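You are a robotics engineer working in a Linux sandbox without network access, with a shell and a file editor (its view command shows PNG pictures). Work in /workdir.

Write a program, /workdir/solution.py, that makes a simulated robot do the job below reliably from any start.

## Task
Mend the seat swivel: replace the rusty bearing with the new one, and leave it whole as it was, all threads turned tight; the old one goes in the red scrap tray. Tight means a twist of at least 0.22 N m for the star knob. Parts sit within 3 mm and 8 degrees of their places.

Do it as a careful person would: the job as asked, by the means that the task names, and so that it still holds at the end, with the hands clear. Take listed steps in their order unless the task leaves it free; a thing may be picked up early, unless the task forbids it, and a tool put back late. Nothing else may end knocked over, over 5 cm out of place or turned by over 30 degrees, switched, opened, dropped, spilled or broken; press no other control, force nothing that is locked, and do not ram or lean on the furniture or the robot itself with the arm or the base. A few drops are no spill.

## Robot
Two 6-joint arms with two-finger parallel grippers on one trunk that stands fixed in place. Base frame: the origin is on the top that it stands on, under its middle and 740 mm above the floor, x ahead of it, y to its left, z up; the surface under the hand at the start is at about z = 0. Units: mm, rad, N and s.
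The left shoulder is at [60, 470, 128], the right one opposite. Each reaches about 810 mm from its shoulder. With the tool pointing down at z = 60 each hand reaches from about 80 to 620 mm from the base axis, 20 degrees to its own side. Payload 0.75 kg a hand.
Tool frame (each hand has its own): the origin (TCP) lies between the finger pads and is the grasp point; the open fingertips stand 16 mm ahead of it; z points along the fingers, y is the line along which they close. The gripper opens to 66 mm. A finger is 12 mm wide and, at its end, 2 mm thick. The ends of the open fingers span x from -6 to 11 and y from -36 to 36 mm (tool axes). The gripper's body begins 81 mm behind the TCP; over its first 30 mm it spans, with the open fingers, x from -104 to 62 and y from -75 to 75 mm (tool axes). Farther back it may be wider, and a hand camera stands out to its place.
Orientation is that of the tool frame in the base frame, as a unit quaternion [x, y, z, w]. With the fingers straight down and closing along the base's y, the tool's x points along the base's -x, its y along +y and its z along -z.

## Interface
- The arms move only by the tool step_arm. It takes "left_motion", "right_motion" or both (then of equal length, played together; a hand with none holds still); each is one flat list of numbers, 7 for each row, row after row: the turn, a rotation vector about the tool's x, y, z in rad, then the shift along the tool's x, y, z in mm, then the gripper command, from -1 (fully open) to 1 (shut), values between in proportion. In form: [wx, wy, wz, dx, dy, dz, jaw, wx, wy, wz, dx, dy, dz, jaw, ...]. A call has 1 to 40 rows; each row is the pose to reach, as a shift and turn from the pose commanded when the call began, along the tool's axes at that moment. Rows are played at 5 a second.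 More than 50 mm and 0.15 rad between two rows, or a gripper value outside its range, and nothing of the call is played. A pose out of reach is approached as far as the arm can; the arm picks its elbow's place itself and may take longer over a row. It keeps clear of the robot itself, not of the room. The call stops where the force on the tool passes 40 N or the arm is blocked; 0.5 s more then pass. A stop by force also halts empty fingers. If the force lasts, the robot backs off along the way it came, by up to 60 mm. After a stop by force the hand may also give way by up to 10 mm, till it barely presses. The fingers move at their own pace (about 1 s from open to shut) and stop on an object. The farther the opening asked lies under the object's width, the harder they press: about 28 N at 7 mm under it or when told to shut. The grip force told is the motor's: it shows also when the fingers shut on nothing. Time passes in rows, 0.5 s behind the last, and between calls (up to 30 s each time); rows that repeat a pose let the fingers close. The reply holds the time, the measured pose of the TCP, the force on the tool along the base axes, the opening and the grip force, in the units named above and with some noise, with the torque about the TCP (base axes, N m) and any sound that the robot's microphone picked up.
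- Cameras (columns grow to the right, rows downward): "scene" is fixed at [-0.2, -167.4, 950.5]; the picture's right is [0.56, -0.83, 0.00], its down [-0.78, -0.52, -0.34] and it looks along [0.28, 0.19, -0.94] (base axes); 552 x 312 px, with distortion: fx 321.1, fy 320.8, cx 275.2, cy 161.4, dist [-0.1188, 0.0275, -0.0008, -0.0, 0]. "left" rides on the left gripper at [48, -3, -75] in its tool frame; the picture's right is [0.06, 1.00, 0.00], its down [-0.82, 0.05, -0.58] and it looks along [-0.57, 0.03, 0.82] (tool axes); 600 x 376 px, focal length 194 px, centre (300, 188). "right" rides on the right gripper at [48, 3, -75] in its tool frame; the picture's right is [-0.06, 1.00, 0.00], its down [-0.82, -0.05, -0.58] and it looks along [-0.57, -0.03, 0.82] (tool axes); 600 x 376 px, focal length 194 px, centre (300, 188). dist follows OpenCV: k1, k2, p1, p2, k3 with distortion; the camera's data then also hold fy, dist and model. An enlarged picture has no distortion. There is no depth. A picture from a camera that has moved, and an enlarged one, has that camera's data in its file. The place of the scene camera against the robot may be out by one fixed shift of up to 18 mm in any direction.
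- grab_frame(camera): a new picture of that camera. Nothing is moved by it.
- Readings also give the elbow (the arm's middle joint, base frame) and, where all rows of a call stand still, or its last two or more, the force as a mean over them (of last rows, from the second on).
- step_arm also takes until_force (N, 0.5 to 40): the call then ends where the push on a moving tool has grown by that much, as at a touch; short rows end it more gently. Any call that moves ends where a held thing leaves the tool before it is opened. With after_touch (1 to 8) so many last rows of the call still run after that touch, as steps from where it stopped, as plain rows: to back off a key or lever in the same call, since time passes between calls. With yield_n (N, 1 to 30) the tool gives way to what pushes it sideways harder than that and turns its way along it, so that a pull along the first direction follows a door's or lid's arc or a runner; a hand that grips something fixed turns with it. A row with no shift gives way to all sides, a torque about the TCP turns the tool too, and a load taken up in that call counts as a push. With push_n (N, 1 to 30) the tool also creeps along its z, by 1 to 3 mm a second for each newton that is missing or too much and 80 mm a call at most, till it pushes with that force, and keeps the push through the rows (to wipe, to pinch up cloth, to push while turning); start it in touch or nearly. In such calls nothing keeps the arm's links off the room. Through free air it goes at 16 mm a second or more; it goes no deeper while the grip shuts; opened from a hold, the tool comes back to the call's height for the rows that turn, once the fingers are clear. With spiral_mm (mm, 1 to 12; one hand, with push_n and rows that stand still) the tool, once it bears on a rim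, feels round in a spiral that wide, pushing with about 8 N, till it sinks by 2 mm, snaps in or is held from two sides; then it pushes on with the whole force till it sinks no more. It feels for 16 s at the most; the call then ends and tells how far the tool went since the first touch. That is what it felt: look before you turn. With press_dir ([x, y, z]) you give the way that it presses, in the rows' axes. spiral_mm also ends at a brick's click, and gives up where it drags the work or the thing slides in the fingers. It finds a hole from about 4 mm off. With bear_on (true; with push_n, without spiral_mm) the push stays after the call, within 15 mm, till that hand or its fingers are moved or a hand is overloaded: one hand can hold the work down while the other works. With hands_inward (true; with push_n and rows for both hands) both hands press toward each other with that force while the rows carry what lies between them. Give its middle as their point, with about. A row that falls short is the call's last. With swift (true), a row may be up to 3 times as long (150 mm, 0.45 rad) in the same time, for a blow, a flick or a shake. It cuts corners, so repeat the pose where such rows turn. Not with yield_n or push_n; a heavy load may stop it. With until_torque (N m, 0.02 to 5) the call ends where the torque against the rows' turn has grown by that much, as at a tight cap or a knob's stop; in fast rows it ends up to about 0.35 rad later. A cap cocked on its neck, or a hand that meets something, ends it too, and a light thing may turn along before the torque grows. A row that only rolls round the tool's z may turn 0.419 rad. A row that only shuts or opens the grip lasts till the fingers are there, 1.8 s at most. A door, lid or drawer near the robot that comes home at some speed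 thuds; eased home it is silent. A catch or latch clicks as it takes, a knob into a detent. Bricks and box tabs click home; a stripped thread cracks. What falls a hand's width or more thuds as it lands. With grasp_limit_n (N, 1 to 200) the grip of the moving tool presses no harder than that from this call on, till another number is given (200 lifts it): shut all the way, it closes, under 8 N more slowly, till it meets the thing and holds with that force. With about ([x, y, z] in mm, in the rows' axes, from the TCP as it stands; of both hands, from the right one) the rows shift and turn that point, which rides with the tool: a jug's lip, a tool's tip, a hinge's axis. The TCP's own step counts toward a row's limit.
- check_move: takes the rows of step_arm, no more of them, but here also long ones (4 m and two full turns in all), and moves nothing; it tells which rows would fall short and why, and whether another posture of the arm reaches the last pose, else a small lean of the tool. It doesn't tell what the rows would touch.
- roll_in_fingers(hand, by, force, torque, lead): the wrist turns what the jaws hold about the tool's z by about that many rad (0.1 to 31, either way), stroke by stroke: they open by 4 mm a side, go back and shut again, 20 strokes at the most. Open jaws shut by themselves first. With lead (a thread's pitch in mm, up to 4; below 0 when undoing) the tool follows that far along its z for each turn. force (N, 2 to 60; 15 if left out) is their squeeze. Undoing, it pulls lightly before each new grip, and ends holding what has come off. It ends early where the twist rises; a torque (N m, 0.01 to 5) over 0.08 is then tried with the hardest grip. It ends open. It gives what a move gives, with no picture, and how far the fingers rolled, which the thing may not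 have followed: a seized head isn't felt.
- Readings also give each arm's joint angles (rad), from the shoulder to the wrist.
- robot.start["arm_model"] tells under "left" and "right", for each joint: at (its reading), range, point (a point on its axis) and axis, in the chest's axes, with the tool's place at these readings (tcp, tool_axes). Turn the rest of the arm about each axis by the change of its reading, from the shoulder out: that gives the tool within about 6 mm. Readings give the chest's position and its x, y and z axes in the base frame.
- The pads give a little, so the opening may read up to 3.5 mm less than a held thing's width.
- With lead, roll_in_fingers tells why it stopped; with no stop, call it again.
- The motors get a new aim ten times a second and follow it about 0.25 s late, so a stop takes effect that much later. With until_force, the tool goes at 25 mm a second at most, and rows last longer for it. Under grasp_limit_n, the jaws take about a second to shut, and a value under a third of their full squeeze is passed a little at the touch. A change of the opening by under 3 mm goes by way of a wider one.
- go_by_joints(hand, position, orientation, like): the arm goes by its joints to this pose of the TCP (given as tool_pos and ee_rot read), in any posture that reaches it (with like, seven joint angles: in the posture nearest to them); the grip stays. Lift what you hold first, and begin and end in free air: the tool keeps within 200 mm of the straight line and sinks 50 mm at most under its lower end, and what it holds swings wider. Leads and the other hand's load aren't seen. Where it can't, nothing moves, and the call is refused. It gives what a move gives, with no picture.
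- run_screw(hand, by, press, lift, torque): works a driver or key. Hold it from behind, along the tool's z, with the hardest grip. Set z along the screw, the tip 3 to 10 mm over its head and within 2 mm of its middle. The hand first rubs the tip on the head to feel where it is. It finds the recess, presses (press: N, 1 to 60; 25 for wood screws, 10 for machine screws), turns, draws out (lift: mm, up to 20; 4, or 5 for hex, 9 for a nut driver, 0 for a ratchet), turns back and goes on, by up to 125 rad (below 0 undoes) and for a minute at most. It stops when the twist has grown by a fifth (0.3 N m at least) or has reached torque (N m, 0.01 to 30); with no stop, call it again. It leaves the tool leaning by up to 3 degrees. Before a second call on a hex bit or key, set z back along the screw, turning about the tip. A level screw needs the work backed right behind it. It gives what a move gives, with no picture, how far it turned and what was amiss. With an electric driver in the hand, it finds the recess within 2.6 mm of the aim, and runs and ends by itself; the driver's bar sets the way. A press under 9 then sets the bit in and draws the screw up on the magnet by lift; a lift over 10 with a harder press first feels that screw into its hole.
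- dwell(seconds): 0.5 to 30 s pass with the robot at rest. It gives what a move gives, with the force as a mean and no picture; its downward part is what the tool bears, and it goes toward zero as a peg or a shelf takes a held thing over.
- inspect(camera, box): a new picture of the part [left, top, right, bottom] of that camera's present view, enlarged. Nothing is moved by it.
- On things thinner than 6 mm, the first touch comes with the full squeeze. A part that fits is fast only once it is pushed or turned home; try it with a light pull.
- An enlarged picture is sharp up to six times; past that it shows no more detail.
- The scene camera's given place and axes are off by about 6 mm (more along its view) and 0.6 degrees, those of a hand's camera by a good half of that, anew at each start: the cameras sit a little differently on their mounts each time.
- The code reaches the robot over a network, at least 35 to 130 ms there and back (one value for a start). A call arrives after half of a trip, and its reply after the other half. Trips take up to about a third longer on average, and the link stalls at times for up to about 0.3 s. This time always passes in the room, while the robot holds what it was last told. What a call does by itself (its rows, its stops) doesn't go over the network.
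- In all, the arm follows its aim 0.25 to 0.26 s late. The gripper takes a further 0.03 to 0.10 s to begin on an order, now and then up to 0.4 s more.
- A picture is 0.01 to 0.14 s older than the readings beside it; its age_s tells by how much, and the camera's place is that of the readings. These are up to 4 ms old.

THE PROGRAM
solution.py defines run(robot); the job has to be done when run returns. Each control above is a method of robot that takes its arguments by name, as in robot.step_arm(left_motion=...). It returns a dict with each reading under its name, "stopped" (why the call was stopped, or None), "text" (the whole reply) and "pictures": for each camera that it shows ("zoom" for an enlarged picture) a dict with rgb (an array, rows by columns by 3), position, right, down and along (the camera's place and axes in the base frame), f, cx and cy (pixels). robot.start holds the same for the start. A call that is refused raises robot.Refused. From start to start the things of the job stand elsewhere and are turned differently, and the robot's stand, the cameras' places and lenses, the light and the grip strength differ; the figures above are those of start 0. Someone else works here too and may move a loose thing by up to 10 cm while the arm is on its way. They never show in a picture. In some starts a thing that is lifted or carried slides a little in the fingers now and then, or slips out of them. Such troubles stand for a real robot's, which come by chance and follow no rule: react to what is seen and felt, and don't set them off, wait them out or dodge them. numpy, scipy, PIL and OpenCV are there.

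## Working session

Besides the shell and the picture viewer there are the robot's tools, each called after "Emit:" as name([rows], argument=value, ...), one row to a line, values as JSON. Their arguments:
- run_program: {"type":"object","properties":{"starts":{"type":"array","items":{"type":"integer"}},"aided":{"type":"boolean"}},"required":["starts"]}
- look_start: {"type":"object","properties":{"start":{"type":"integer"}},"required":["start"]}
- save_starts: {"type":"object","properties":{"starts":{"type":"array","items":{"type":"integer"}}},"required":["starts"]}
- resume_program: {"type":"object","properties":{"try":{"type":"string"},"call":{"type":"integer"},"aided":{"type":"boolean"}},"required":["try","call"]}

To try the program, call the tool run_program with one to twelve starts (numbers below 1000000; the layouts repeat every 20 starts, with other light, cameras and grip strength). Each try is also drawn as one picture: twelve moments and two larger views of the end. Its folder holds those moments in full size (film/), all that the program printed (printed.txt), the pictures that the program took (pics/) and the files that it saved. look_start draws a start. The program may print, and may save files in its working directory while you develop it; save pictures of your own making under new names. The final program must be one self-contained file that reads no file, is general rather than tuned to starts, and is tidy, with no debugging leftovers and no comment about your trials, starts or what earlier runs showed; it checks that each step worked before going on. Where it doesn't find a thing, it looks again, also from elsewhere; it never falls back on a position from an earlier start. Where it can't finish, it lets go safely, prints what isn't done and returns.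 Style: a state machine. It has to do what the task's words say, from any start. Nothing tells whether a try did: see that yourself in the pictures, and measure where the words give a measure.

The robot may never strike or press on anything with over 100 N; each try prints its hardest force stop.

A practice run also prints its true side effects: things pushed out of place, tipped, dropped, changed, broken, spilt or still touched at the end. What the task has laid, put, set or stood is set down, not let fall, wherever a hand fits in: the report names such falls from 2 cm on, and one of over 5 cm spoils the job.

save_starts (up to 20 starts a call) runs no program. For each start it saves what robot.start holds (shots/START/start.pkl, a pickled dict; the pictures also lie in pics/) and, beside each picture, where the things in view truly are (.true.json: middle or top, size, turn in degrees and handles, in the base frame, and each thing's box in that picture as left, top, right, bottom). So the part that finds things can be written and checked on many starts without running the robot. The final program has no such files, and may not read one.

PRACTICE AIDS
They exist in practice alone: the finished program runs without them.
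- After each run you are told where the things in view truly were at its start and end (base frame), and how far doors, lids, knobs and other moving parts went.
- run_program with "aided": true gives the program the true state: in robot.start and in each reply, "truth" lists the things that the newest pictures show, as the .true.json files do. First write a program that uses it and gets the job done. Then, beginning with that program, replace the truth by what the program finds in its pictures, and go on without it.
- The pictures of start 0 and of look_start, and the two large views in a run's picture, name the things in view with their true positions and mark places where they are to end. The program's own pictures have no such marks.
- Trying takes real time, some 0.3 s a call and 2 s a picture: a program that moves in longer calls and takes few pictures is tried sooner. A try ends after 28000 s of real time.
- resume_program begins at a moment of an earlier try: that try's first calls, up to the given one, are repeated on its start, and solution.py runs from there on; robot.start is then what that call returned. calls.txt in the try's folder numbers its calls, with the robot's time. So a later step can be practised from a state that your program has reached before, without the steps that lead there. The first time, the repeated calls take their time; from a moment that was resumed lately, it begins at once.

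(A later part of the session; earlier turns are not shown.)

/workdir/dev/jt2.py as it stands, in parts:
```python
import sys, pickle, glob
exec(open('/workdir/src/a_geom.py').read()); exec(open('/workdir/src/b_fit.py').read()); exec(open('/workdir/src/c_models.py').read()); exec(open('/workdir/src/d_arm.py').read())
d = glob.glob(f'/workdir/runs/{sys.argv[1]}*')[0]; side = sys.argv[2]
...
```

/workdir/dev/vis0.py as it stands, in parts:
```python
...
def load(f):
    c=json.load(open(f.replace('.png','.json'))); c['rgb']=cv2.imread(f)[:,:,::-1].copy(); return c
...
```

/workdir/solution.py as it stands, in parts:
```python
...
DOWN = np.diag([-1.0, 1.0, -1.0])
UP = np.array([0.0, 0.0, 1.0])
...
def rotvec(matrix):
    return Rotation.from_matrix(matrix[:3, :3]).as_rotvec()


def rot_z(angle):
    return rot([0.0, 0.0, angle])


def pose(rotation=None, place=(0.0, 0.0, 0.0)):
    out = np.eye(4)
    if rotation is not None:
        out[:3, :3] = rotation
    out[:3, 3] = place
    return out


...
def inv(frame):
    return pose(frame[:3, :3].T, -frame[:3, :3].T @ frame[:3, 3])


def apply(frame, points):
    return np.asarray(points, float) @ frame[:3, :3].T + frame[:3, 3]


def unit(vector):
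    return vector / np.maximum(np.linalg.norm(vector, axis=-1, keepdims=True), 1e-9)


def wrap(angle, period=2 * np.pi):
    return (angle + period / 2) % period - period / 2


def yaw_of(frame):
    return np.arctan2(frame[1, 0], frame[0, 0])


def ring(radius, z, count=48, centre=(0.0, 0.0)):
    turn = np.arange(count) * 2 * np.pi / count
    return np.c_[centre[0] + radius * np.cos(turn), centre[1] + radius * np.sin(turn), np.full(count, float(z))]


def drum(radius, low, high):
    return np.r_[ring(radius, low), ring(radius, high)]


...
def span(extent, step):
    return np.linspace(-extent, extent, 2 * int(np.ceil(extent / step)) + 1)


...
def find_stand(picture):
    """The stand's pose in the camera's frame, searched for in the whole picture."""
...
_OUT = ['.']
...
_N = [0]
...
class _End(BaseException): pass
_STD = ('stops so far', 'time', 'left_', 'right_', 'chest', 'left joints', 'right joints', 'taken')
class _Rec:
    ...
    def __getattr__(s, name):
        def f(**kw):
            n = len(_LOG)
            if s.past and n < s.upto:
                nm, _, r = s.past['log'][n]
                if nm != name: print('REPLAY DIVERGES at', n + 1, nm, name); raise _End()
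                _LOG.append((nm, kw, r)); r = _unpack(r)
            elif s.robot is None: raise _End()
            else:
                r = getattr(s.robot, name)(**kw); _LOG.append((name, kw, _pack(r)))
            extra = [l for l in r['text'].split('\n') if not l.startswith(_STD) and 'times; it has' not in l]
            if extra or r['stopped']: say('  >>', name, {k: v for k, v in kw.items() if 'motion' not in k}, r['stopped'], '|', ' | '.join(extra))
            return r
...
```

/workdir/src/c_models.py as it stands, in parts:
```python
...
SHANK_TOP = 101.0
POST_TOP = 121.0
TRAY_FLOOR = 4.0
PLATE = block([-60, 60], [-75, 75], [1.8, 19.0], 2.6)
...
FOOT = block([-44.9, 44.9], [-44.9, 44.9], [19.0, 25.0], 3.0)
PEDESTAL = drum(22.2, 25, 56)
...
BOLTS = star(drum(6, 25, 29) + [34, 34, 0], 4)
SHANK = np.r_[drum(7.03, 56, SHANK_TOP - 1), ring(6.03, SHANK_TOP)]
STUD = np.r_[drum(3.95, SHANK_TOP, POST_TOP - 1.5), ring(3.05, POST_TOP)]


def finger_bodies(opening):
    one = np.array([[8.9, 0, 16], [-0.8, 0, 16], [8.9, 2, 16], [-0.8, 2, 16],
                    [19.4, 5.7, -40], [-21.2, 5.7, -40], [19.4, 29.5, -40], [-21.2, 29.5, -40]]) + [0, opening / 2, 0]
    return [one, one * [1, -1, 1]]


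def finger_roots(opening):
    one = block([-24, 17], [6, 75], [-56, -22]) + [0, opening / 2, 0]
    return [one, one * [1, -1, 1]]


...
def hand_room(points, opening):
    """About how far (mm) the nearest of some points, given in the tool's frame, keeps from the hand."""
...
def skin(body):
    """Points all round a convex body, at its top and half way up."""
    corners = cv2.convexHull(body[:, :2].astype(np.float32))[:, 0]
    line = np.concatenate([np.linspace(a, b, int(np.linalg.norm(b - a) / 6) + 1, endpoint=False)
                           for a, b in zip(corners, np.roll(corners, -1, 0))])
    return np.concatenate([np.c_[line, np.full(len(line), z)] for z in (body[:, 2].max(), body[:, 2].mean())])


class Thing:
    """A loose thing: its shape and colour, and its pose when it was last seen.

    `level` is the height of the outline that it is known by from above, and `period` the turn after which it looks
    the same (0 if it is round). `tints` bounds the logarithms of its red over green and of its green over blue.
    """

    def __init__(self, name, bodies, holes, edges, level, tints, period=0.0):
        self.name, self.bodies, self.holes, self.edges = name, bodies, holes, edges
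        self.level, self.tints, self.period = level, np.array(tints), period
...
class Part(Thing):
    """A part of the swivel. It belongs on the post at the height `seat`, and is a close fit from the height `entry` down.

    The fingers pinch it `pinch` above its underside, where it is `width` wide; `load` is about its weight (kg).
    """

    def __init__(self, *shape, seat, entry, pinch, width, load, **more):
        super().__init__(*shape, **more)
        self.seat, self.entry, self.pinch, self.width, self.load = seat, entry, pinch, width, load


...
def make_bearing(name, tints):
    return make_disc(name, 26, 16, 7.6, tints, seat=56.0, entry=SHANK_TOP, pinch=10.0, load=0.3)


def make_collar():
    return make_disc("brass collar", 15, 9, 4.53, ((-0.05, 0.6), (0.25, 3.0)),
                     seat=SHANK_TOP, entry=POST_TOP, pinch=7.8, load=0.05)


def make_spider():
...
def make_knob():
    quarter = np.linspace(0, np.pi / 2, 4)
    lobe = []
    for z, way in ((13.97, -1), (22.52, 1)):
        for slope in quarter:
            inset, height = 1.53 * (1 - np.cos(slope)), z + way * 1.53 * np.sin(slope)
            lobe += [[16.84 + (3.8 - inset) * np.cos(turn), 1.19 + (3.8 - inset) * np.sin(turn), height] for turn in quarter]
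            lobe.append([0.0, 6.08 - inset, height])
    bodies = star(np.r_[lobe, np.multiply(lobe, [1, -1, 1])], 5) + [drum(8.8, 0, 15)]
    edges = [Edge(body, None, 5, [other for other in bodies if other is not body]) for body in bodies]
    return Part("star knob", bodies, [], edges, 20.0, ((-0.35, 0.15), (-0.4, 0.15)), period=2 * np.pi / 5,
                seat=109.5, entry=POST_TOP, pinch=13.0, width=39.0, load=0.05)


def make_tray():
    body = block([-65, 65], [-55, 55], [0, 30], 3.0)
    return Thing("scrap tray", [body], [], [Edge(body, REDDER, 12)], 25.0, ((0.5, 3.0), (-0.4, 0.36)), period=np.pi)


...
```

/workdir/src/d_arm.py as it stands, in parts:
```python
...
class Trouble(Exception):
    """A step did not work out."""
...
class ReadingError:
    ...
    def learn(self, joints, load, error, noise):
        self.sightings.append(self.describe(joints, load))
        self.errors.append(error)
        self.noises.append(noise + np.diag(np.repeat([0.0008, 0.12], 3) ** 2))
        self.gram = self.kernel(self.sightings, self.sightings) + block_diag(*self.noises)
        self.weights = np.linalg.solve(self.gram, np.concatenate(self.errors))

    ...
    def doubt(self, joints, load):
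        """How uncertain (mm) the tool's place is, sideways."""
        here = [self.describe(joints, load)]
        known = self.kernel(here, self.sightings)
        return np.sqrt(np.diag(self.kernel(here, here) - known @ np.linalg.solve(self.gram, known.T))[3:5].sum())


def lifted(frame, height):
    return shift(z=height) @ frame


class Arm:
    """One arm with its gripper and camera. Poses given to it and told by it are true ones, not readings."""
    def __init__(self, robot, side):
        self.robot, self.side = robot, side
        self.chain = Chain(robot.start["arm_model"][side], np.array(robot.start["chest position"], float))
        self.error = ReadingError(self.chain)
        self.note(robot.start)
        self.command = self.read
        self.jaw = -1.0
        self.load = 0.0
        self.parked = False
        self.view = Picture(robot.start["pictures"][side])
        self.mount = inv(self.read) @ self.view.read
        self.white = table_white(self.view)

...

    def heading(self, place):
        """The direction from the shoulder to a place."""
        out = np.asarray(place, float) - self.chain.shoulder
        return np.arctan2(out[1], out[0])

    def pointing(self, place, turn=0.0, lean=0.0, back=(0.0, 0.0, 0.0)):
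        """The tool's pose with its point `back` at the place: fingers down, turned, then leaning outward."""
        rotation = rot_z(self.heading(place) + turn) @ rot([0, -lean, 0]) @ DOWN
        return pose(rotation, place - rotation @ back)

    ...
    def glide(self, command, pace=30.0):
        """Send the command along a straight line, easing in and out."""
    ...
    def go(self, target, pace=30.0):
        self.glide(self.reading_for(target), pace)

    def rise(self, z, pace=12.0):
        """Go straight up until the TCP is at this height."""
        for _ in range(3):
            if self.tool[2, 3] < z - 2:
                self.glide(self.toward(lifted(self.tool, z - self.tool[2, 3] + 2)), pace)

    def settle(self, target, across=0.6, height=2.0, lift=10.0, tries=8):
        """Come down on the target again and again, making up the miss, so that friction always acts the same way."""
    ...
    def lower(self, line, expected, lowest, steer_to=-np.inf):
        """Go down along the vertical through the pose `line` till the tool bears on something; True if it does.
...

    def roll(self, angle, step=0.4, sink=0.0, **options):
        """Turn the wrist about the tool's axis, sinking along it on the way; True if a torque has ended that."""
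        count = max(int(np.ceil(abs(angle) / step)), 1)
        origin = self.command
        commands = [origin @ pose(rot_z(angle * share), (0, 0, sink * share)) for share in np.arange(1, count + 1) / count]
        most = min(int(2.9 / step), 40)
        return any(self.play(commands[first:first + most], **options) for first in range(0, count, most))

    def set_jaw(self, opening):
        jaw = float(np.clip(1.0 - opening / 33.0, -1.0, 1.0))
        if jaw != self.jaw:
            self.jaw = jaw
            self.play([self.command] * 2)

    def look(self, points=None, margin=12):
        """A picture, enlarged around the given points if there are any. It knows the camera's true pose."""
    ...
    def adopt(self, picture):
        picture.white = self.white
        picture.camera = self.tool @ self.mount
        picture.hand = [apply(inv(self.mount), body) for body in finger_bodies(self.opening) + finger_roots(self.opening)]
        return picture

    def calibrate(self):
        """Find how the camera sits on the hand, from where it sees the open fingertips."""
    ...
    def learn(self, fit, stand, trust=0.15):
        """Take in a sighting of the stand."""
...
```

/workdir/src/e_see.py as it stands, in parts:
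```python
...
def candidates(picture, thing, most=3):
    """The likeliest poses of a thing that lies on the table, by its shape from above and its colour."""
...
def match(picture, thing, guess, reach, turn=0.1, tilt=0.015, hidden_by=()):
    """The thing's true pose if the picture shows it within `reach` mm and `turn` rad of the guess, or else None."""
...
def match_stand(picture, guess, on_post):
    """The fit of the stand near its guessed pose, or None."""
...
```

View /workdir/v/m.png

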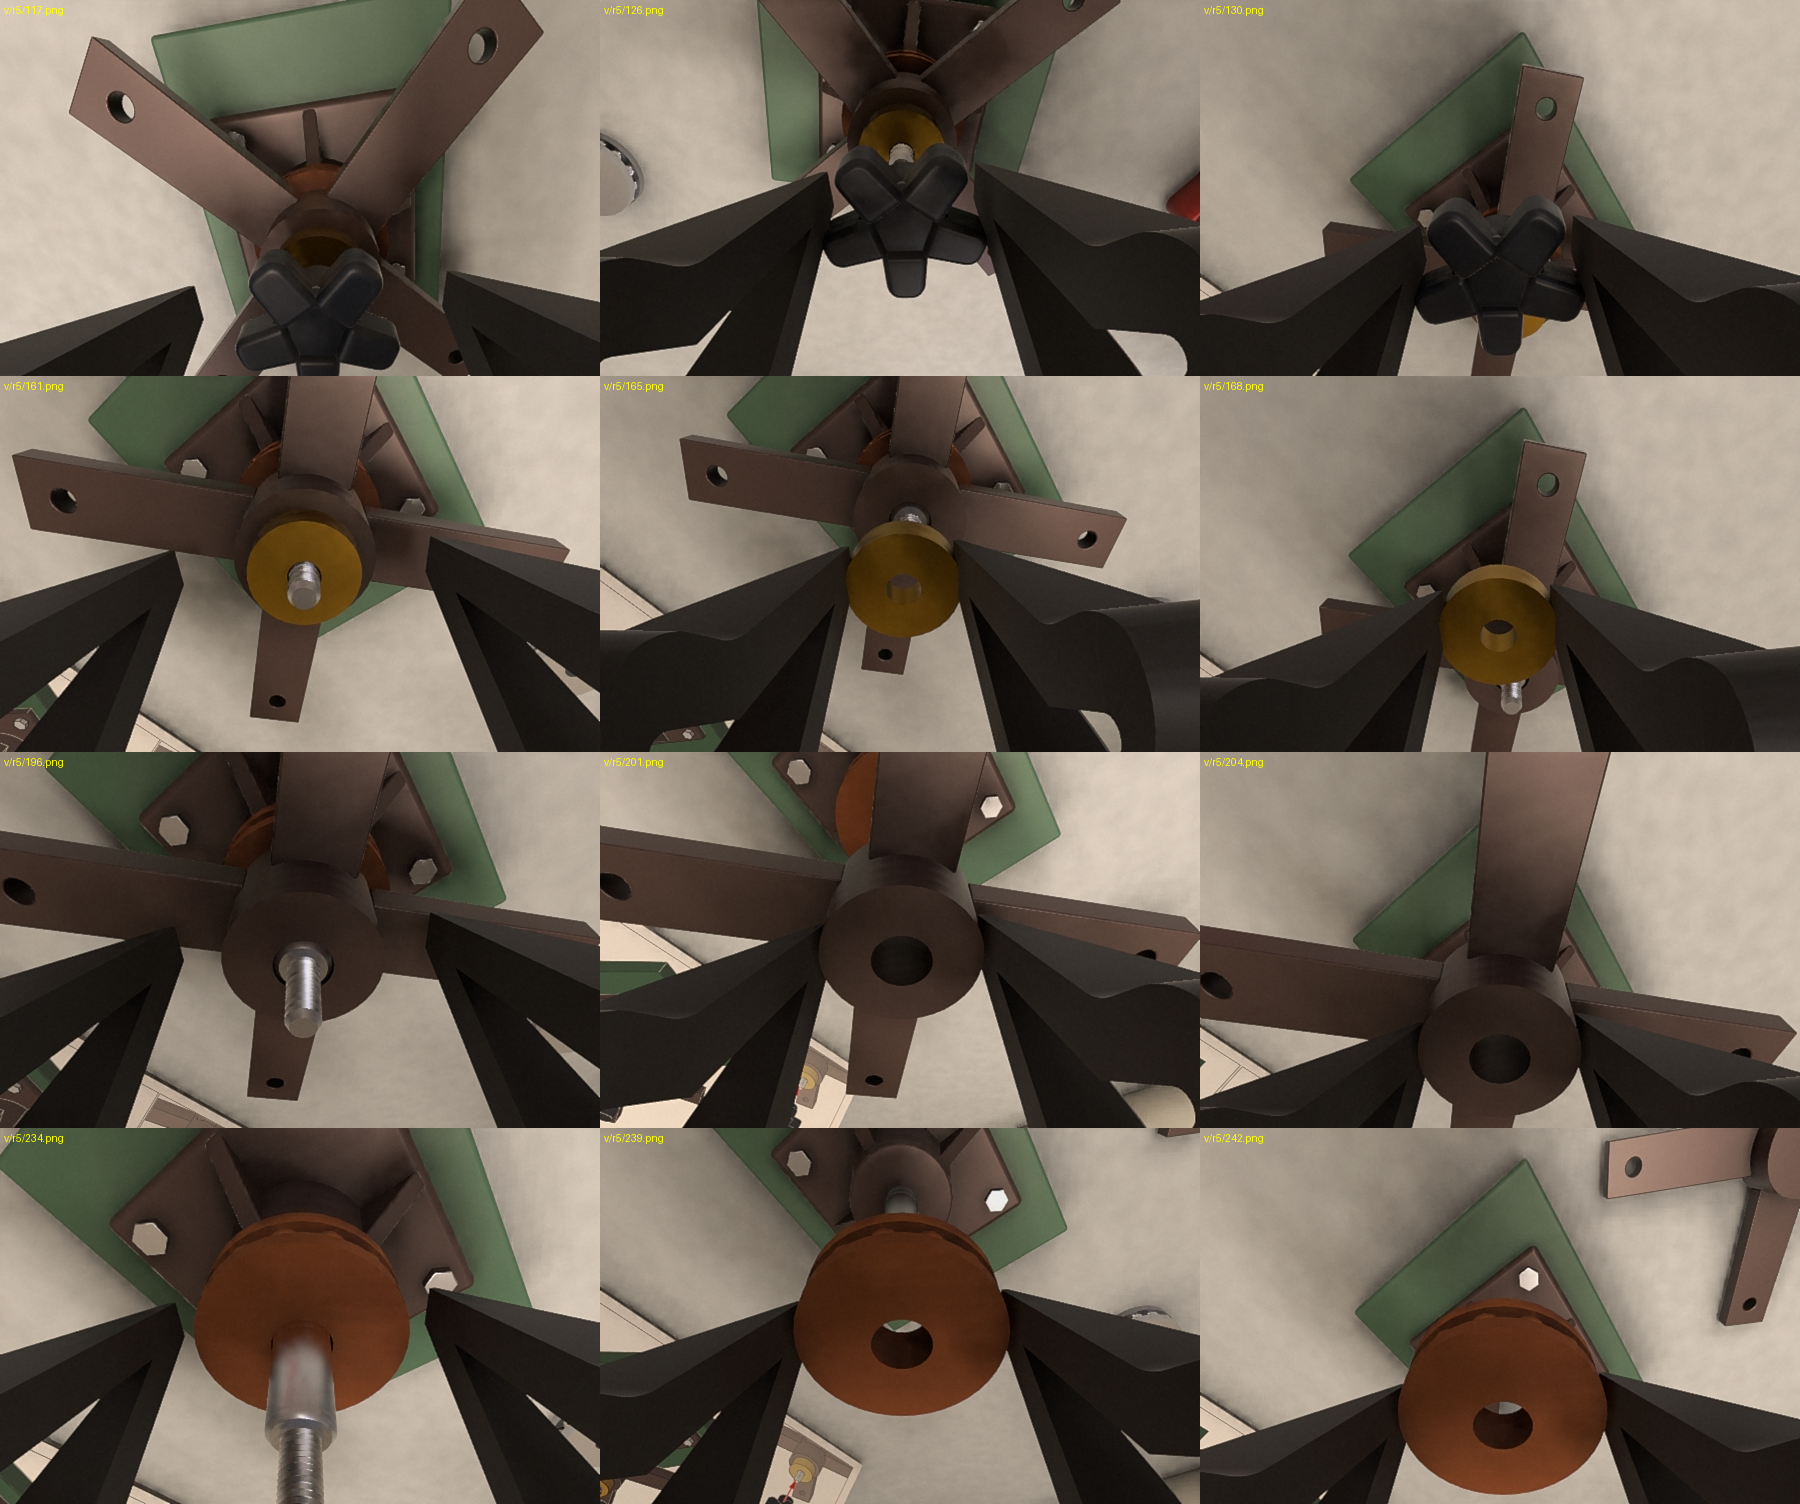

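```bash
cd /workdir && cat > src/f_job.py <<'EOF'


# ---------------------------------------------------------------- the job

SAG = 22.0
ROLL = 2.75
PITCH = 1.25
TIGHT = 0.34
MOST_SETBACKS = 14
LOOKOUTS = ((250, 170), (200, 20), (340, 260), (150, 200))


def level(frame):
    return pose(rot_z(yaw_of(frame)), frame[:3, 3])


def apart(frame, other):
    return np.linalg.norm(frame[:2, 3] - other[:2, 3])


def grip_pose(arm, part, frame, turn, lean):
    """The tool's pose for pinching a part that lies at `frame`."""
    return arm.pointing(frame[:3, 3] + part.pinch * UP, turn, lean, (2.5 if lean else 0.0, 0.0, 10.0))


def open_for(part):
    return min(part.width + (27.0 if part.width > 35 else 14.0), 66.0)


class Job:
    """The state machine. Each state is a method that does one step, checks it and returns the next state."""

    def __init__(self, robot):
        self.arms = [Arm(robot, side) for side in ("left", "right")]
        self.old = make_bearing("rusty bearing", ((0.38, 0.9), (0.3, 0.9)))
        self.new = make_bearing("new bearing", ((-0.2, 0.17), (-0.2, 0.25)))
        self.spider, self.collar, self.knob, self.tray = make_spider(), make_collar(), make_knob(), make_tray()
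        self.stack = [self.old, self.spider, self.collar, self.knob]
        self.wanted = [self.new] + self.stack[1:]
        self.stand = self.spider_yaw = None
        self.scrapped = self.tight = False
        self.arm = self.part = self.grip = self.held = self.bound = self.goal = None
        self.setbacks = self.strokes = 0

    # ---- what is where

    def seat(self, part, yaw=0.0):
        return self.stand @ pose(rot_z(yaw), (0.0, 0.0, part.seat))

    def on_table(self):
        return [thing for thing in self.wanted + [self.old, self.tray] if thing.frame is not None and thing not in self.stack]

    def obstacles(self, but):
        things = [apply(thing.frame, thing.points) for thing in self.on_table() + self.stack if thing is not but]
        return np.concatenate(things + [apply(self.stand, STAND_POINTS)])

    def left_to_do(self):
        return (["the rusty bearing is not in the scrap tray"] * (not self.scrapped)
                + [f"the {part.name} is not on the post" for part in self.wanted if part not in self.stack]
                + ["the star knob is not tight"] * (not self.tight))

    # ---- looking

    def sight(self, arm):
        """Correct the arm's readings by a picture of the stand; False if it doesn't show where it was."""
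        bodies = [apply(inv(self.stand) @ part.frame, body) for part in self.stack for body in part.bodies]
        fit = match_stand(arm.look(apply(self.stand, np.r_[PLATE, STUD]), 16), self.stand, bodies)
        if fit is None:
            return False
        surprise = apart(self.stand @ inv(fit.frame) @ inv(arm.mount), arm.tool)
        if surprise > 3 * arm.error.doubt(arm.joints, arm.load) + 2.5:
            say('SURPRISE', surprise, arm.error.doubt(arm.joints, arm.load))  # dev
            self.jog_stand(surprise)
        arm.learn(fit, self.stand)
        return True

    def jog_stand(self, distance):
        """Allow for the stand having slid by about that much."""
        for arm in self.arms:
            arm.error.epoch += distance ** 2

    def check(self, arm, thing, guess, reach, turn=0.12):
        """Look closely for a thing at rest near the guessed pose, and note where it is."""
        above = self.stack[self.stack.index(thing) + 1:] if thing in self.stack else []
        hiding = [apply(part.frame, body) for part in above for body in part.bodies]
        if thing in self.stack and thing is not self.knob:
            hiding += [apply(self.stand, STUD)] + [apply(self.stand, SHANK_END)] * (thing is not self.collar)
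        around = np.concatenate([apply(guess, thing.points) + step for step in reach * np.r_[np.eye(3), -np.eye(3)]])
        frame = match(arm.look(around, 4), thing, guess, reach, turn, hidden_by=hiding)
        if frame is not None:
            thing.frame = level(frame)
        return frame is not None

    def spot(self, arm, thing):
        """Look for a thing on the table from where the arm is: first where it last was, then all over the picture."""
        if thing.frame is not None and self.check(arm, thing, thing.frame, 12):
            return True
        for guess in candidates(arm.look(), thing):
            if thing.frame is not None and thing.period:
                guess = guess @ pose(rot_z(thing.period * round(wrap(yaw_of(thing.frame) - yaw_of(guess)) / thing.period)))
            if apart(guess, self.stand) > 45 and self.check(arm, thing, guess, 12, 0.2):
                return True
        return False

    def seek(self, thing):
        """Look for a thing on the table, from more and more places."""
        if any(self.spot(arm, thing) for arm in self.arms):
            return
        nearer = thing.frame is not None and thing.frame[1, 3] < 0
        for x, y in LOOKOUTS:
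            for arm in self.arms[::-1] if nearer else self.arms:
                self.travel(arm, arm.pointing(np.array([x, arm.sign * y, 200.0]), lean=0.14))
                if self.spot(arm, thing):
                    return
        raise Trouble(f"the {thing.name} is not to be seen")

    def check_load(self):
        """See how the part lies in the fingers."""
        arm, part = self.arm, self.part
        if not self.gripping():
            raise Trouble(f"the {part.name} is no longer in the fingers")
        arm.carried = []
        guess = arm.tool @ self.held
        frame = match(arm.look(apply(guess, part.points), 30), part, guess, 5, tilt=0.08)
        if frame is None:
            raise Trouble(f"the {part.name} has shifted in the fingers")
        self.held = inv(arm.tool) @ frame
        arm.carried = [apply(self.held, body) for body in part.bodies]

    def gripping(self):
        return -5.0 < self.arm.opening - self.part.width < 3.0

    # ---- moving about

    def clear_height(self, arm):
        """The TCP's height at which the hand and its load pass over the stand."""
        top = max([POST_TOP] + [part.frame[2, 3] + part.height for part in self.stack])
        return top + 9.0 + arm.hang()

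    def travel(self, arm, target):
        """Go up, across and down to the target, with the other arm out of the way."""
        for other in self.arms:
            if other is not arm and not other.parked:
                self.park(other)
        self.cross(arm, target)

    def cross(self, arm, target):
        line = np.linspace(arm.tool[:2, 3], target[:2, 3], 20)
        near = np.linalg.norm(line - self.stand[:2, 3], axis=1).min() < 160
        height = self.clear_height(arm) if near else 60.0 + arm.hang()
        if apart(arm.tool, target) > 12:
            arm.rise(height)
            if abs(arm.joints[5]) > 1.5:
                arm.roll(-arm.joints[5])
            over = lifted(target, max(height + SAG - target[2, 3], 0.0))
            while arm.slack(over) < 8 and over[2, 3] > max(height, target[2, 3]) + 4:
                over = lifted(over, -4.0)
            arm.go(over)
        arm.go(target, 16.0)

    def park(self, arm):
        self.cross(arm, arm.pointing(np.array([220.0, arm.sign * 310.0, 240.0])))
        arm.parked = True

    def view_post(self, arm):
        """Bring the camera over the post, a little on the near side of it."""
        out = unit((self.stand[:3, 3] - arm.chain.shoulder) * [1, 1, 0])
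        self.travel(arm, arm.pointing(self.stand[:3, 3] - 45 * out + 185 * UP, lean=0.1))

    def let_go(self):
        arm, part = self.arm, self.part
        part.frame = level(arm.tool @ self.held)
        arm.set_jaw(open_for(part))
        self.held, arm.carried, arm.load = None, [], 0.0

    # ---- planning

    def strain(self, arm, tool, obstacles):
        """How awkward a pose is for the arm; from 100 on it is short of reach or of room."""
        top = lifted(tool, (POST_TOP + 35 + SAG if apart(tool, self.stand) < 160 else 110) - tool[2, 3])
        slack = min(arm.slack(tool), arm.slack(top))
        room = hand_room(apply(inv(tool), obstacles), open_for(self.part))
        turn = wrap(yaw_of(tool) + np.pi - arm.heading(tool[:3, 3]))
        cramped = 220 - np.linalg.norm((tool[:3, 3] - arm.chain.shoulder)[:2])
        return 4 * abs(turn) + 3 * max(35 - slack, 0) + 8 * max(14 - room, 0) + max(cramped, 0)

    def free_spots(self, arm):
        """Places on the table where the part can wait, the handiest first."""
        part = self.part
        spots = np.array([(x, y) for x in range(120, 341, 20) for y in range(-320, 321, 20)], float)
        others = np.concatenate([self.obstacles(part)[:, :2], TRUNK[:, :2]])
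        gaps = np.array([np.linalg.norm(others - spot, axis=1).min() for spot in spots]) - part.radius
        out = np.linalg.norm(spots - self.stand[:2, 3], axis=1)
        reach = np.linalg.norm(spots - arm.chain.shoulder[:2], axis=1)
        cost = out + 0.4 * reach + 6 * np.maximum(45 - gaps, 0) + 3 * np.maximum(185 - out, 0)
        return [spots[k] for k in np.argsort(cost) if gaps[k] > 12 and spots[k, 0] > part.radius + 60][:12]

    def aim(self, arm, held):
        """The least strain with which the part, held like this, gets to where it is bound, and its pose there."""
        part = self.part
        obstacles = self.obstacles(part)
        if self.bound == "post" and part is self.spider:
            goals = [(20.0 * (k > 0), self.seat(part, self.spider_yaw + k * np.pi / 2)) for k in range(4)]
        else:
            places = ([self.seat(part)[:3, 3]] if self.bound == "post" else
                      [(*self.tray.frame[:2, 3], TRAY_FLOOR)] if self.bound == "tray" else
                      [(*spot, 0.0) for spot in self.free_spots(arm)])
            yaw = yaw_of(inv(held)) + np.pi
            goals = [(2.0 * rank, pose(rot_z(arm.heading(place) + turn - yaw), place))
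                     for rank, place in enumerate(places) for turn in (0.0, -0.5, 0.5, -1.0, 1.0)]
        return min(((cost + self.strain(arm, goal @ inv(held), obstacles), goal) for cost, goal in goals),
                   key=lambda option: option[0], default=(np.inf, None))

    def plan(self):
        """Choose the arm and its grip for the part, to suit both where it is and where it is bound."""
        part, options = self.part, []
        obstacles = self.obstacles(part)
        for arm in self.arms:
            turns = span(1.5, 0.5)
            if part.period:
                turns = wrap(yaw_of(part.frame) - arm.heading(part.frame[:3, 3]), part.period) + part.period * span(1, 1)
            for lean in part.leans:
                for turn in turns:
                    tool = grip_pose(arm, part, part.frame, turn, lean)
                    strain = 40 * lean + self.strain(arm, tool, obstacles) - 0.02 * arm.slack(tool)
                    if strain < 100:
                        if self.bound != "table":
                            strain += self.aim(arm, inv(tool) @ part.frame)[0]
                        options.append((strain + 2 * (arm is not self.arm), arm, inv(part.frame) @ tool))
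        strain, self.arm, self.grip = min(options, key=lambda option: option[0], default=(np.inf, self.arm, None))
        say('plan', part.name, self.bound, 'strain', round(strain, 1), self.arm and self.arm.side, self.grip is not None and np.degrees(self.grip[:2, 2]))  # dev
        return strain < 100

    # ---- states

    def survey(self):
        """Find the stand with both hand cameras; it is the mark that all places are reckoned from."""
        views = []
        for arm in self.arms:
            for x, y in LOOKOUTS:
                if arm.calibrate():
                    picture = arm.look()
                    fit = find_stand(picture)
                    show('find stand', picture, fit)  # dev
                    if fit.found:
                        break
                arm.go(arm.pointing(np.array([x, arm.sign * max(y, 130.0), 290.0])))
            else:
                raise Trouble("the stand is not to be seen")
            seen = picture.camera @ fit.frame
            upright = rot_z(yaw_of(seen)) @ seen[:3, :3].T
            views.append((fit, arm.read[:3, 3] + upright @ (seen - arm.read)[:3, 3], yaw_of(seen)))
        fits, places, yaws = zip(*views)
        self.stand = pose(rot_z(yaws[0] + wrap(yaws[1] - yaws[0], np.pi) / 2), np.mean(places, 0) * [1, 1, 0])
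        for arm, fit, yaw in zip(self.arms, fits, yaws):
            arm.learn(fit, self.stand @ pose(rot_z(np.pi * round(wrap(yaw - yaw_of(self.stand)) / np.pi))), 1.0)
        for part in self.stack:
            part.frame = self.seat(part)
        say('stand', self.stand[:3, 3], np.degrees(yaw_of(self.stand)))  # dev
        return self.find_things

    def find_things(self):
        """Find the tray and the new bearing, and see how the spider is turned."""
        self.seek(self.tray)
        self.seek(self.new)
        self.arm = max(self.arms, key=lambda arm: arm.slack(pose(DOWN, self.stand[:3, 3] + 150 * UP)))
        self.view_post(self.arm)
        if not self.check(self.arm, self.spider, self.spider.frame, 14, np.pi / 4):
            raise Trouble("the spider is not to be seen")
        self.spider_yaw = yaw_of(inv(self.stand) @ self.spider.frame)
        self.spider.frame = self.seat(self.spider, self.spider_yaw)
        self.sight(self.arm)
        return self.choose

    def choose(self):
        """Work out the next move from what is on the post."""
        if self.spider_yaw is None:
            return self.find_things
        if self.stack != self.wanted[:len(self.stack)]:
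            self.part, self.bound = self.stack[-1], "tray" if self.stack[-1] is self.old else "table"
        elif not self.scrapped:
            self.part, self.bound = self.old, "tray"
        elif self.stack != self.wanted:
            self.part, self.bound = self.wanted[len(self.stack)], "post"
        elif not self.tight:
            self.part, self.bound = self.knob, "post"
        else:
            return self.review
        if not self.plan():
            self.bound = "table"
            if not self.plan():
                raise Trouble(f"no hand can get at the {self.part.name}")
        return self.approach

    def approach(self):
        """Bring the open hand over the part in two steps, looking at it after each."""
        arm, part = self.arm, self.part
        arm.set_jaw(open_for(part))
        mounted = part in self.stack
        tool = part.frame @ self.grip
        for gap in (max(self.clear_height(arm) - tool[2, 3], 30.0) if mounted else 75.0, 20.0):
            expected = part.frame
            self.travel(arm, lifted(expected @ self.grip, gap))
            if mounted:
                if not self.sight(arm) or not self.check(arm, part, expected, 5, part.period / 2):
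                    raise Trouble(f"the {part.name} is not to be seen on the post")
                if part is self.knob:
                    return self.wind
            else:
                if not self.spot(arm, part):
                    self.seek(part)
                    return self.choose
                if apart(part.frame, expected) > 25:
                    return self.choose
        return self.grasp

    def grasp(self):
        """Come down on the part and shut the fingers."""
        arm, part = self.arm, self.part
        arm.settle(part.frame @ self.grip, 0.8, 1.3)
        arm.set_jaw(0.0)
        say('shut', part.name, arm.opening, (inv(arm.tool) @ part.frame @ self.grip)[:3, 3])  # dev
        if not self.gripping():
            raise Trouble(f"the fingers have missed the {part.name}")
        self.held = inv(arm.tool) @ part.frame
        if part in self.stack:
            self.jog_stand(0.5)
            if part is self.knob:
                return self.screw if self.bound == "post" else self.unscrew
        return self.lift

    def wind(self):
        """Turn the open hand back to where a stroke begins, with the fingers square to the knob's lobes."""
        arm, knob = self.arm, self.knob
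        self.strokes += 1
        if self.strokes > 16:
            raise Trouble("the star knob turns without end")
        way = 1 if self.bound == "post" else -1
        roll = -way * ROLL - arm.joints[5]
        arm.roll(roll + way * (way * (yaw_of(arm.tool) + np.pi - roll - yaw_of(knob.frame)) % knob.period))
        if not self.sight(arm) or not self.check(arm, knob, knob.frame, 4, 0.2):
            raise Trouble("the star knob is not to be seen on the post")
        heading = yaw_of(arm.tool) + np.pi
        heading += wrap(yaw_of(knob.frame) - heading, knob.period)
        self.grip = inv(knob.frame) @ grip_pose(arm, knob, knob.frame, heading - arm.heading(knob.frame[:3, 3]), 0.0)
        say('knob', (inv(self.stand) @ knob.frame)[:3, 3], np.degrees(yaw_of(knob.frame)))  # dev
        return self.grasp

    def comes_off(self):
        """Pull lightly at the held knob; True if it rises."""
        arm = self.arm
        command, z = arm.command, arm.tool[2, 3]
        for _ in range(4):
            arm.glide(lifted(arm.command, 4.0))
            say('  pull', round(arm.tool[2, 3] - z, 1), round(arm.push, 1))  # dev
            if arm.tool[2, 3] > z + 3:
                return True
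            if arm.push < -8:
                break
        arm.glide(command, 5.0)
        return False

    def unscrew(self):
        """One stroke anticlockwise."""
        arm = self.arm
        self.tight = False
        if self.strokes == 1:
            arm.roll(-0.24, 0.06)
        angle = -ROLL - arm.joints[5]
        arm.roll(angle, sink=PITCH * angle / (2 * np.pi))
        if self.comes_off():
            return self.lift
        self.let_go()
        return self.wind

    def lift(self):
        """Lift the part straight off the post or the table."""
        arm, part = self.arm, self.part
        mounted = part in self.stack
        if mounted:
            self.stack.remove(part)
        self.strokes, arm.load = 0, part.load
        arm.carried = [apply(self.held, body) for body in part.bodies]
        arm.rise(self.clear_height(arm) if mounted else arm.tool[2, 3] + 25)
        self.check_load()
        return self.carry

    def carry(self):
        """Take the part over to where it is bound."""
        arm, part = self.arm, self.part
        strain, self.goal = self.aim(arm, self.held)
        say('aim', part.name, self.bound, round(strain, 1), self.goal[:3, 3])  # dev
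        if strain >= 100:
            if self.bound == "table":
                raise Trouble(f"there is no room for the {part.name}")
            self.bound = "table"
            return self.carry
        gap = POST_TOP + 14 - part.seat if self.bound == "post" else 90.0
        self.travel(arm, lifted(self.goal, gap) @ inv(self.held))
        self.check_load()
        if self.bound == "post":
            return self.line_up
        if self.bound == "tray":
            if not self.spot(arm, self.tray):
                self.seek(self.tray)
                return self.carry
            if apart(self.tray.frame, self.goal) > 10:
                return self.carry
        return self.lay

    def lay(self):
        """Set the part down on the table or in the tray, and see that it lies there."""
        arm, part = self.arm, self.part
        tool = self.goal @ inv(self.held)
        z = tool[2, 3]
        arm.go(lifted(tool, 20.0), 12.0)
        arm.lower(tool, [z], z - 12)
        if not self.gripping() or arm.tool[2, 3] > z + 8:
            raise Trouble(f"the {part.name} does not get down")
        arm.ease()
        self.let_go()
        arm.rise(arm.tool[2, 3] + 50)
        if not self.spot(arm, part):
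            raise Trouble(f"the {part.name} does not lie where it was put")
        if part is self.old:
            self.scrapped = (np.abs(apply(inv(self.tray.frame), part.frame[:3, 3])[:2]) < [45, 35]).all()
        return self.choose

    def line_up(self):
        """Bring the part's bore exactly over the post."""
        arm, part = self.arm, self.part
        if part is self.knob:
            arm.roll(-ROLL - arm.joints[5])
            self.goal = pose(rot_z(yaw_of(arm.tool @ self.held)), self.goal[:3, 3])
        for _ in range(4):
            if not self.sight(arm):
                raise Trouble("the stand is not where it was")
            above = lifted(self.goal, POST_TOP + 5 - part.seat) @ inv(self.held)
            if apart(above, arm.tool) < 0.8 and abs((above - arm.tool)[2, 3]) < 3:
                break
            arm.settle(above, 0.5, 2.0)
            self.check_load()
        return self.insert

    def insert(self):
        """Lower the part down the post to its seat."""
        arm, part = self.arm, self.part
        line = self.goal @ inv(self.held)
        z = line[2, 3]
        entry = z + part.entry - part.seat
        depth = entry - 3 if part is self.knob else z
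        self.jog_stand(0.5)
        arm.lower(line, [entry, depth], depth - 7, entry - 2)
        say('inserted', part.name, 'over seat', round(arm.tool[2, 3] - z, 1), (arm.tool - line)[:2, 3])  # dev
        if not self.gripping() or arm.tool[2, 3] > depth + (1.5 if part is self.knob else 3.0):
            raise Trouble(f"the {part.name} does not go down the post")
        if part is self.knob:
            return self.start_thread
        arm.ease()
        self.let_go()
        self.stack.append(part)
        arm.rise(arm.tool[2, 3] + 25)
        if not self.sight(arm) or not self.check(arm, part, self.goal, 4) or abs(part.frame[2, 3] - part.seat) > 2.5:
            raise Trouble(f"the {part.name} does not sit in its place")
        say('seated', part.name, (inv(self.stand) @ part.frame)[:3, 3], np.degrees(yaw_of(inv(self.stand) @ part.frame)))  # dev
        return self.choose

    def start_thread(self):
        """Turn the knob on while it bears on the stud, and make sure that the thread has caught before letting go."""
        arm = self.arm
        angle = ROLL - arm.joints[5]
        if arm.roll(angle, 0.2, PITCH * angle / (2 * np.pi), until_torque=0.2):
            raise Trouble("the star knob jams")
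        say('started', (arm.tool @ self.held)[:3, 3] - self.stand[:3, 3], round(arm.push, 1), round(arm.twist, 2))  # dev
        arm.ease()
        if self.comes_off():
            raise Trouble("the thread has not caught")
        self.let_go()
        self.stack.append(self.knob)
        return self.wind

    def screw(self):
        """One stroke clockwise, slowly once the knob is nearly down."""
        arm, knob = self.arm, self.knob
        angle = ROLL - arm.joints[5]
        step = 0.07 if knob.frame[2, 3] < knob.seat + 2.5 else 0.3
        if arm.roll(angle, step, PITCH * angle / (2 * np.pi), until_torque=0.15):
            return self.tighten
        say('stroke', round(arm.tool[2, 3], 1), round(arm.push, 1), round(arm.twist, 2))  # dev
        self.let_go()
        return self.wind

    def tighten(self):
        """Turn on in small steps until the twist is well over what counts as tight."""
        arm = self.arm
        for _ in range(30):
            say('  tighten', round(arm.joints[5], 3), round(arm.twist, 3), round(rotvec(inv(arm.read) @ arm.command)[2], 3))  # dev
            if arm.twist >= TIGHT or arm.joints[5] > ROLL + 0.1:
                break
            arm.roll(0.03)
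        self.tight = arm.twist >= TIGHT
        arm.roll(-rotvec(inv(arm.read) @ arm.command)[2])
        say('  unwound', round(arm.joints[5], 3), round(arm.twist, 3))  # dev
        self.let_go()
        return self.choose if self.tight else self.wind

    def review(self):
        """Look the finished swivel over."""
        arm = self.arm
        arm.rise(self.clear_height(arm))
        self.view_post(arm)
        self.sight(arm)
        for part in (self.knob, self.spider):
            if not self.check(arm, part, part.frame, 4) or abs(part.frame[2, 3] - part.seat) > 2.5:
                raise Trouble(f"the {part.name} does not sit in its place")
            say('final', part.name, (inv(self.stand) @ part.frame)[:3, 3], np.degrees(yaw_of(inv(self.stand) @ part.frame)))  # dev
        return self.finish

    def finish(self):
        """Take the hands away and tell how the job stands."""
        for arm in self.arms:
            if not arm.parked and self.stand is not None:
                self.park(arm)
        print("Not done: " + "; ".join(self.left_to_do()) if self.left_to_do() else "The swivel is mended.")

    def recover(self):
        """After a setback: get the hand clear and carry on from what is really there."""
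        arm = self.arm
        if self.stand is None:
            return self.survey
        if self.held is not None and self.gripping() and self.part not in self.stack:
            arm.rise(self.clear_height(arm))
            return self.carry
        if arm is not None:
            arm.set_jaw(66.0)
            self.held, arm.carried, arm.load = None, [], 0.0
            arm.rise(self.clear_height(arm))
        return self.choose

    def after(self, trouble):
        """The state that follows a setback."""
        print(f"Setback: {trouble}")
        self.setbacks += 1
        if self.setbacks > MOST_SETBACKS + 1:
            return None
        return self.recover if self.setbacks <= MOST_SETBACKS else self.finish


def run(robot):
    job = Job(robot)
    state = job.survey
    while state is not None:
        enter(job, state)  # dev
        try:
            state = state()
        except (Trouble, robot.Refused) as trouble:
            state = job.after(trouble)
EOF
python - <<'EOF'
import re
p='/workdir/src/c_models.py'; s=open(p).read()
s=s.replace('''STUD = np.r_[drum(3.95, SHANK_TOP, POST_TOP - 1.5), ring(3.05, POST_TOP)]
''','''SHANK_END = drum(7.03, SHANK_TOP - 3, SHANK_TOP)
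STUD = np.r_[drum(3.95, SHANK_TOP, POST_TOP - 1.5), ring(3.05, POST_TOP)]
TRUNK = ring(55, 0)
''')
s=s.replace('''class Thing:
''','''STAND_POINTS = np.concatenate([skin(body) for body in [PLATE, FOOT, PEDESTAL, SHANK, STUD] + BOLTS])


class Thing:
''')
s=s.replace('''    The fingers pinch it `pinch` above its underside, where it is `width` wide; `load` is about its weight (kg).
    """

    def __init__(self, *shape, seat, entry, pinch, width, load, **more):
        super().__init__(*shape, **more)
        self.seat, self.entry, self.pinch, self.width, self.load = seat, entry, pinch, width, load
''','''    The fingers pinch it `pinch` above its underside, where it is `width` wide, leaning by one of `leans` to gain
    reach; `load` is about its weight (kg).
    """

    def __init__(self, *shape, seat, entry, pinch, width, load, leans=(0.14, 0.25, 0.36), **more):
        super().__init__(*shape, **more)
        self.seat, self.entry, self.pinch, self.width, self.load, self.leans = seat, entry, pinch, width, load, leans
''')
s=s.replace("pinch=13.0, width=39.0, load=0.05)","pinch=13.0, width=39.0, load=0.05, leans=(0.0,))")
open(p,'w').write(s)
p='/workdir/src/d_arm.py'; s=open(p).read()
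s=s.replace('''        self.robot, self.side = robot, side
''','''        self.robot, self.side, self.sign = robot, side, 1 if side == "left" else -1
''')
s=s.replace('''        self.load = 0.0
        self.parked''','''        self.load, self.carried = 0.0, []
        self.parked''')
s=s.replace('''    def heading(self, place):''','''    def hang(self):
        """How far the fingertips, or what they carry, reach below the TCP."""
        return max([16.0] + [-(body @ self.tool[2, :3]).min() for body in self.carried])

    def heading(self, place):''')
s=s.replace('''    def roll(self, angle,''','''    def ease(self):
        """Take the push off what the tool bears on."""
        for _ in range(4):
            if self.push > 4:
                self.glide(lifted(self.command, 2.5))
        say('  eased', round(self.push, 1), round(self.tool[2, 3], 1))  # dev

    def roll(self, angle,''')
s=s.replace('''        picture.hand = [apply(inv(self.mount), body) for body in finger_bodies(self.opening) + finger_roots(self.opening)]
''','''        bodies = finger_bodies(self.opening) + finger_roots(self.opening) + self.carried
        picture.hand = [apply(inv(self.mount), body) for body in bodies]
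''')
open(p,'w').write(s)
EOF
cat > dev/dbg.py <<'EOF'


# ---- development harness
import pickle as _pk, os as _os, time as _time, traceback as _tb, sys as _sys, types as _types, io as _io
np.set_printoptions(precision=2, suppress=True, linewidth=200)
_LOG = []; _SNAP = {}; _TXT = []; _OUT = ['.']; _N = [0]; _BASE = [0]
_mod = _types.ModuleType('devmod'); _sys.modules['devmod'] = _mod
for _k, _v in list(globals().items()):
    if isinstance(_v, type) and _v.__module__ == Job.__module__ and _k != 'Job':
        _v.__module__ = 'devmod'; setattr(_mod, _k, _v)
Job.__module__ = 'devmod'; _mod.Job = Job
def _n(): return len(_LOG) + _BASE[0]
def say(*a):
    _TXT.append(' '.join([f'[{_n()}]'] + [str(x) for x in a]))
def show(name, pic, fit, *extra):
    _N[0] += 1
    im = (np.clip(pic.rgb / 255, 0, 1) ** .7 * 255).astype(np.uint8)[:, :, ::-1].copy()
    if len(fit.marks):
        for q, h in zip(*fit.marks[:2]): cv2.circle(im, tuple(int(v) for v in np.round(q)), 1, (0, 255, 255) if h else (0, 0, 255), -1)
    cv2.putText(im, f'c{_n()} {name} {fit.found}/{fit.sought}', (4, 370), 0, .5, (255, 255, 0), 1)
    cv2.imwrite(f'{_OUT[0]}/f{_n():04d}_{_N[0]:03d}_{name.replace(" ", "_")}.jpg', im, [cv2.IMWRITE_JPEG_QUALITY, 85])
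    say('  see', name, f'{fit.found}/{fit.sought}={fit.share:.2f}', *extra)
class _P(_pk.Pickler):
    def persistent_id(s, o): return 'robot' if isinstance(o, _Rec) else 'view' if isinstance(o, np.ndarray) and o.ndim == 3 and o.shape[0] > 300 else None
def enter(job, state):
    say('STATE', state.__name__, job.part.name if job.part else '', job.bound, job.arm.side if job.arm else '', 't', _TIME[0])
    b = _io.BytesIO(); _P(b).dump((job, state.__name__)); _SNAP[_n()] = b.getvalue()
    if job.setbacks > STOP_AFTER: raise _End()
_TIME = [0]
def _pack(r):
    r = dict(r)
    r['pictures'] = {k: {**p, 'rgb': cv2.imencode('.png', np.asarray(p['rgb']))[1]} for k, p in (r.get('pictures') or {}).items()}
    return r
def _unpack(r):
    r = dict(r)
    r['pictures'] = {k: {**p, 'rgb': cv2.imdecode(p['rgb'], 1)} for k, p in r['pictures'].items()}
    return r
class _End(BaseException): pass
_STD = ('stops so far', 'time', 'left_', 'right_', 'chest', 'left joints', 'right joints', 'taken')
class _Rec:
    def __init__(s, robot, past=None):
        s.robot = robot; s.past = past
        s.start = _unpack(past['start']) if past else robot.start
        s.Refused = robot.Refused if robot else type('Refused', (Exception,), {})
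        s.first = _pack(s.start)
    def __getattr__(s, name):
        def f(**kw):
            if s.robot is None:
                n = _n() - s.past['base']
                if n >= len(s.past['log']): raise _End()
                nm, _, r = s.past['log'][n]
                if nm != name: say('REPLAY DIVERGES', nm, name); raise _End()
                _LOG.append((nm, kw, r)); r = _unpack(r)
            else:
                try: r = getattr(s.robot, name)(**kw)
                except s.Refused as e: say('REFUSED', name, e); raise
                _LOG.append((name, kw, _pack(r)))
            _TIME[0] = r.get('time', _TIME[0])
            extra = [l for l in r['text'].split('\n') if l and not l.startswith(_STD) and 'times; it has' not in l]
            if extra or r['stopped']: say('  >>', name, {k: v for k, v in kw.items() if 'motion' not in k}, r['stopped'], '|', ' | '.join(extra))
            return r
        return f
_print = print
def print(*a):
    say('PRINT', *a); _print(f'[{_n()}]', *a)
def _load(blob, rec):
    u = _pk.Unpickler(_io.BytesIO(blob)); u.persistent_load = lambda k: rec if k == 'robot' else None
    return u.load()
def _go_on(job, state, robot):
    while state is not None:
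        enter(job, state)
        try: state = state()
        except (Trouble, robot.Refused) as trouble: state = job.after(trouble)
_run = run
def run(robot, past=None, at=None):
    rec = _Rec(robot, past); t0 = _time.time()
    try:
        if SNAP is not None or at is not None:
            _BASE[0], blob = (at, past['snap'][at]) if at is not None else SNAP
            job, name = _load(blob, rec); job.setbacks = 0
            _go_on(job, HOOK(job, name), rec)
        else: _run(rec)
    except _End: say('END')
    except Exception: print(_tb.format_exc(), 'CRASH')
    print('real', round(_time.time() - t0), 'cpu', round(_time.process_time()), 'sim', _TIME[0], 'pics', sum(1 for l in _LOG if l[2]['pictures']))
    open(_OUT[0] + '/say.txt', 'w').write('\n'.join(_TXT) + '\n')
    if robot is not None: _pk.dump({'start': rec.first, 'log': _LOG, 'snap': _SNAP, 'base': _BASE[0]}, open('log.pkl', 'wb'))
def HOOK(job, name): return getattr(job, name)
SNAP = None
STOP_AFTER = 99
EOF
cat > dev/build.py <<'EOF'
"""build.py final | dev [stop=N] [resume=RUN:CALL] [extra=FILE]"""
import sys, glob, pickle, base64, zlib
src = ''.join(open(f).read() for f in sorted(glob.glob('/workdir/src/*.py')))
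opt = dict(a.split('=') for a in sys.argv[2:])
if sys.argv[1] == 'final':
    src = ''.join(l for l in src.splitlines(True) if not l.rstrip().endswith('# dev'))
else:
    src += open('/workdir/dev/dbg.py').read()
    if 'stop' in opt: src += f"STOP_AFTER = {opt['stop']}\n"
    if 'resume' in opt:
        r, n = opt['resume'].split(':')
        blob = pickle.load(open(glob.glob(f'/workdir/runs/{r}*/log.pkl')[0], 'rb'))['snap'][int(n)]
        src += f"import base64, zlib\nSNAP = ({n}, zlib.decompress(base64.b64decode({base64.b64encode(zlib.compress(blob))!r})))\n"
    if 'extra' in opt: src += open(opt['extra']).read()
open(opt.get('out', '/workdir/solution.py'), 'w').write(src)
print(len(src.splitlines()), 'lines')
EOF
cat > dev/replay.py <<'EOF'
"""replay.py RUN [CALL]: run the current sources against a recorded try."""
import sys, glob, pickle, os, shutil
src = ''.join(open(f).read() for f in sorted(glob.glob('/workdir/src/*.py'))) + open('/workdir/dev/dbg.py').read()
open('/tmp/replay_src.py', 'w').write(src)
exec(compile(src, '/tmp/replay_src.py', 'exec'))
past = pickle.load(open(glob.glob(f'/workdir/runs/{sys.argv[1]}*/log.pkl')[0], 'rb'))
_OUT[0] = '/workdir/v/replay'; shutil.rmtree(_OUT[0], True); os.makedirs(_OUT[0])
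run(None, past, int(sys.argv[2]) if len(sys.argv) > 2 else None)
EOF
python dev/build.py dev stop=2 && python -c "import ast;ast.parse(open('solution.py').read())"; nproc
```

```text
1548 lines
2
```

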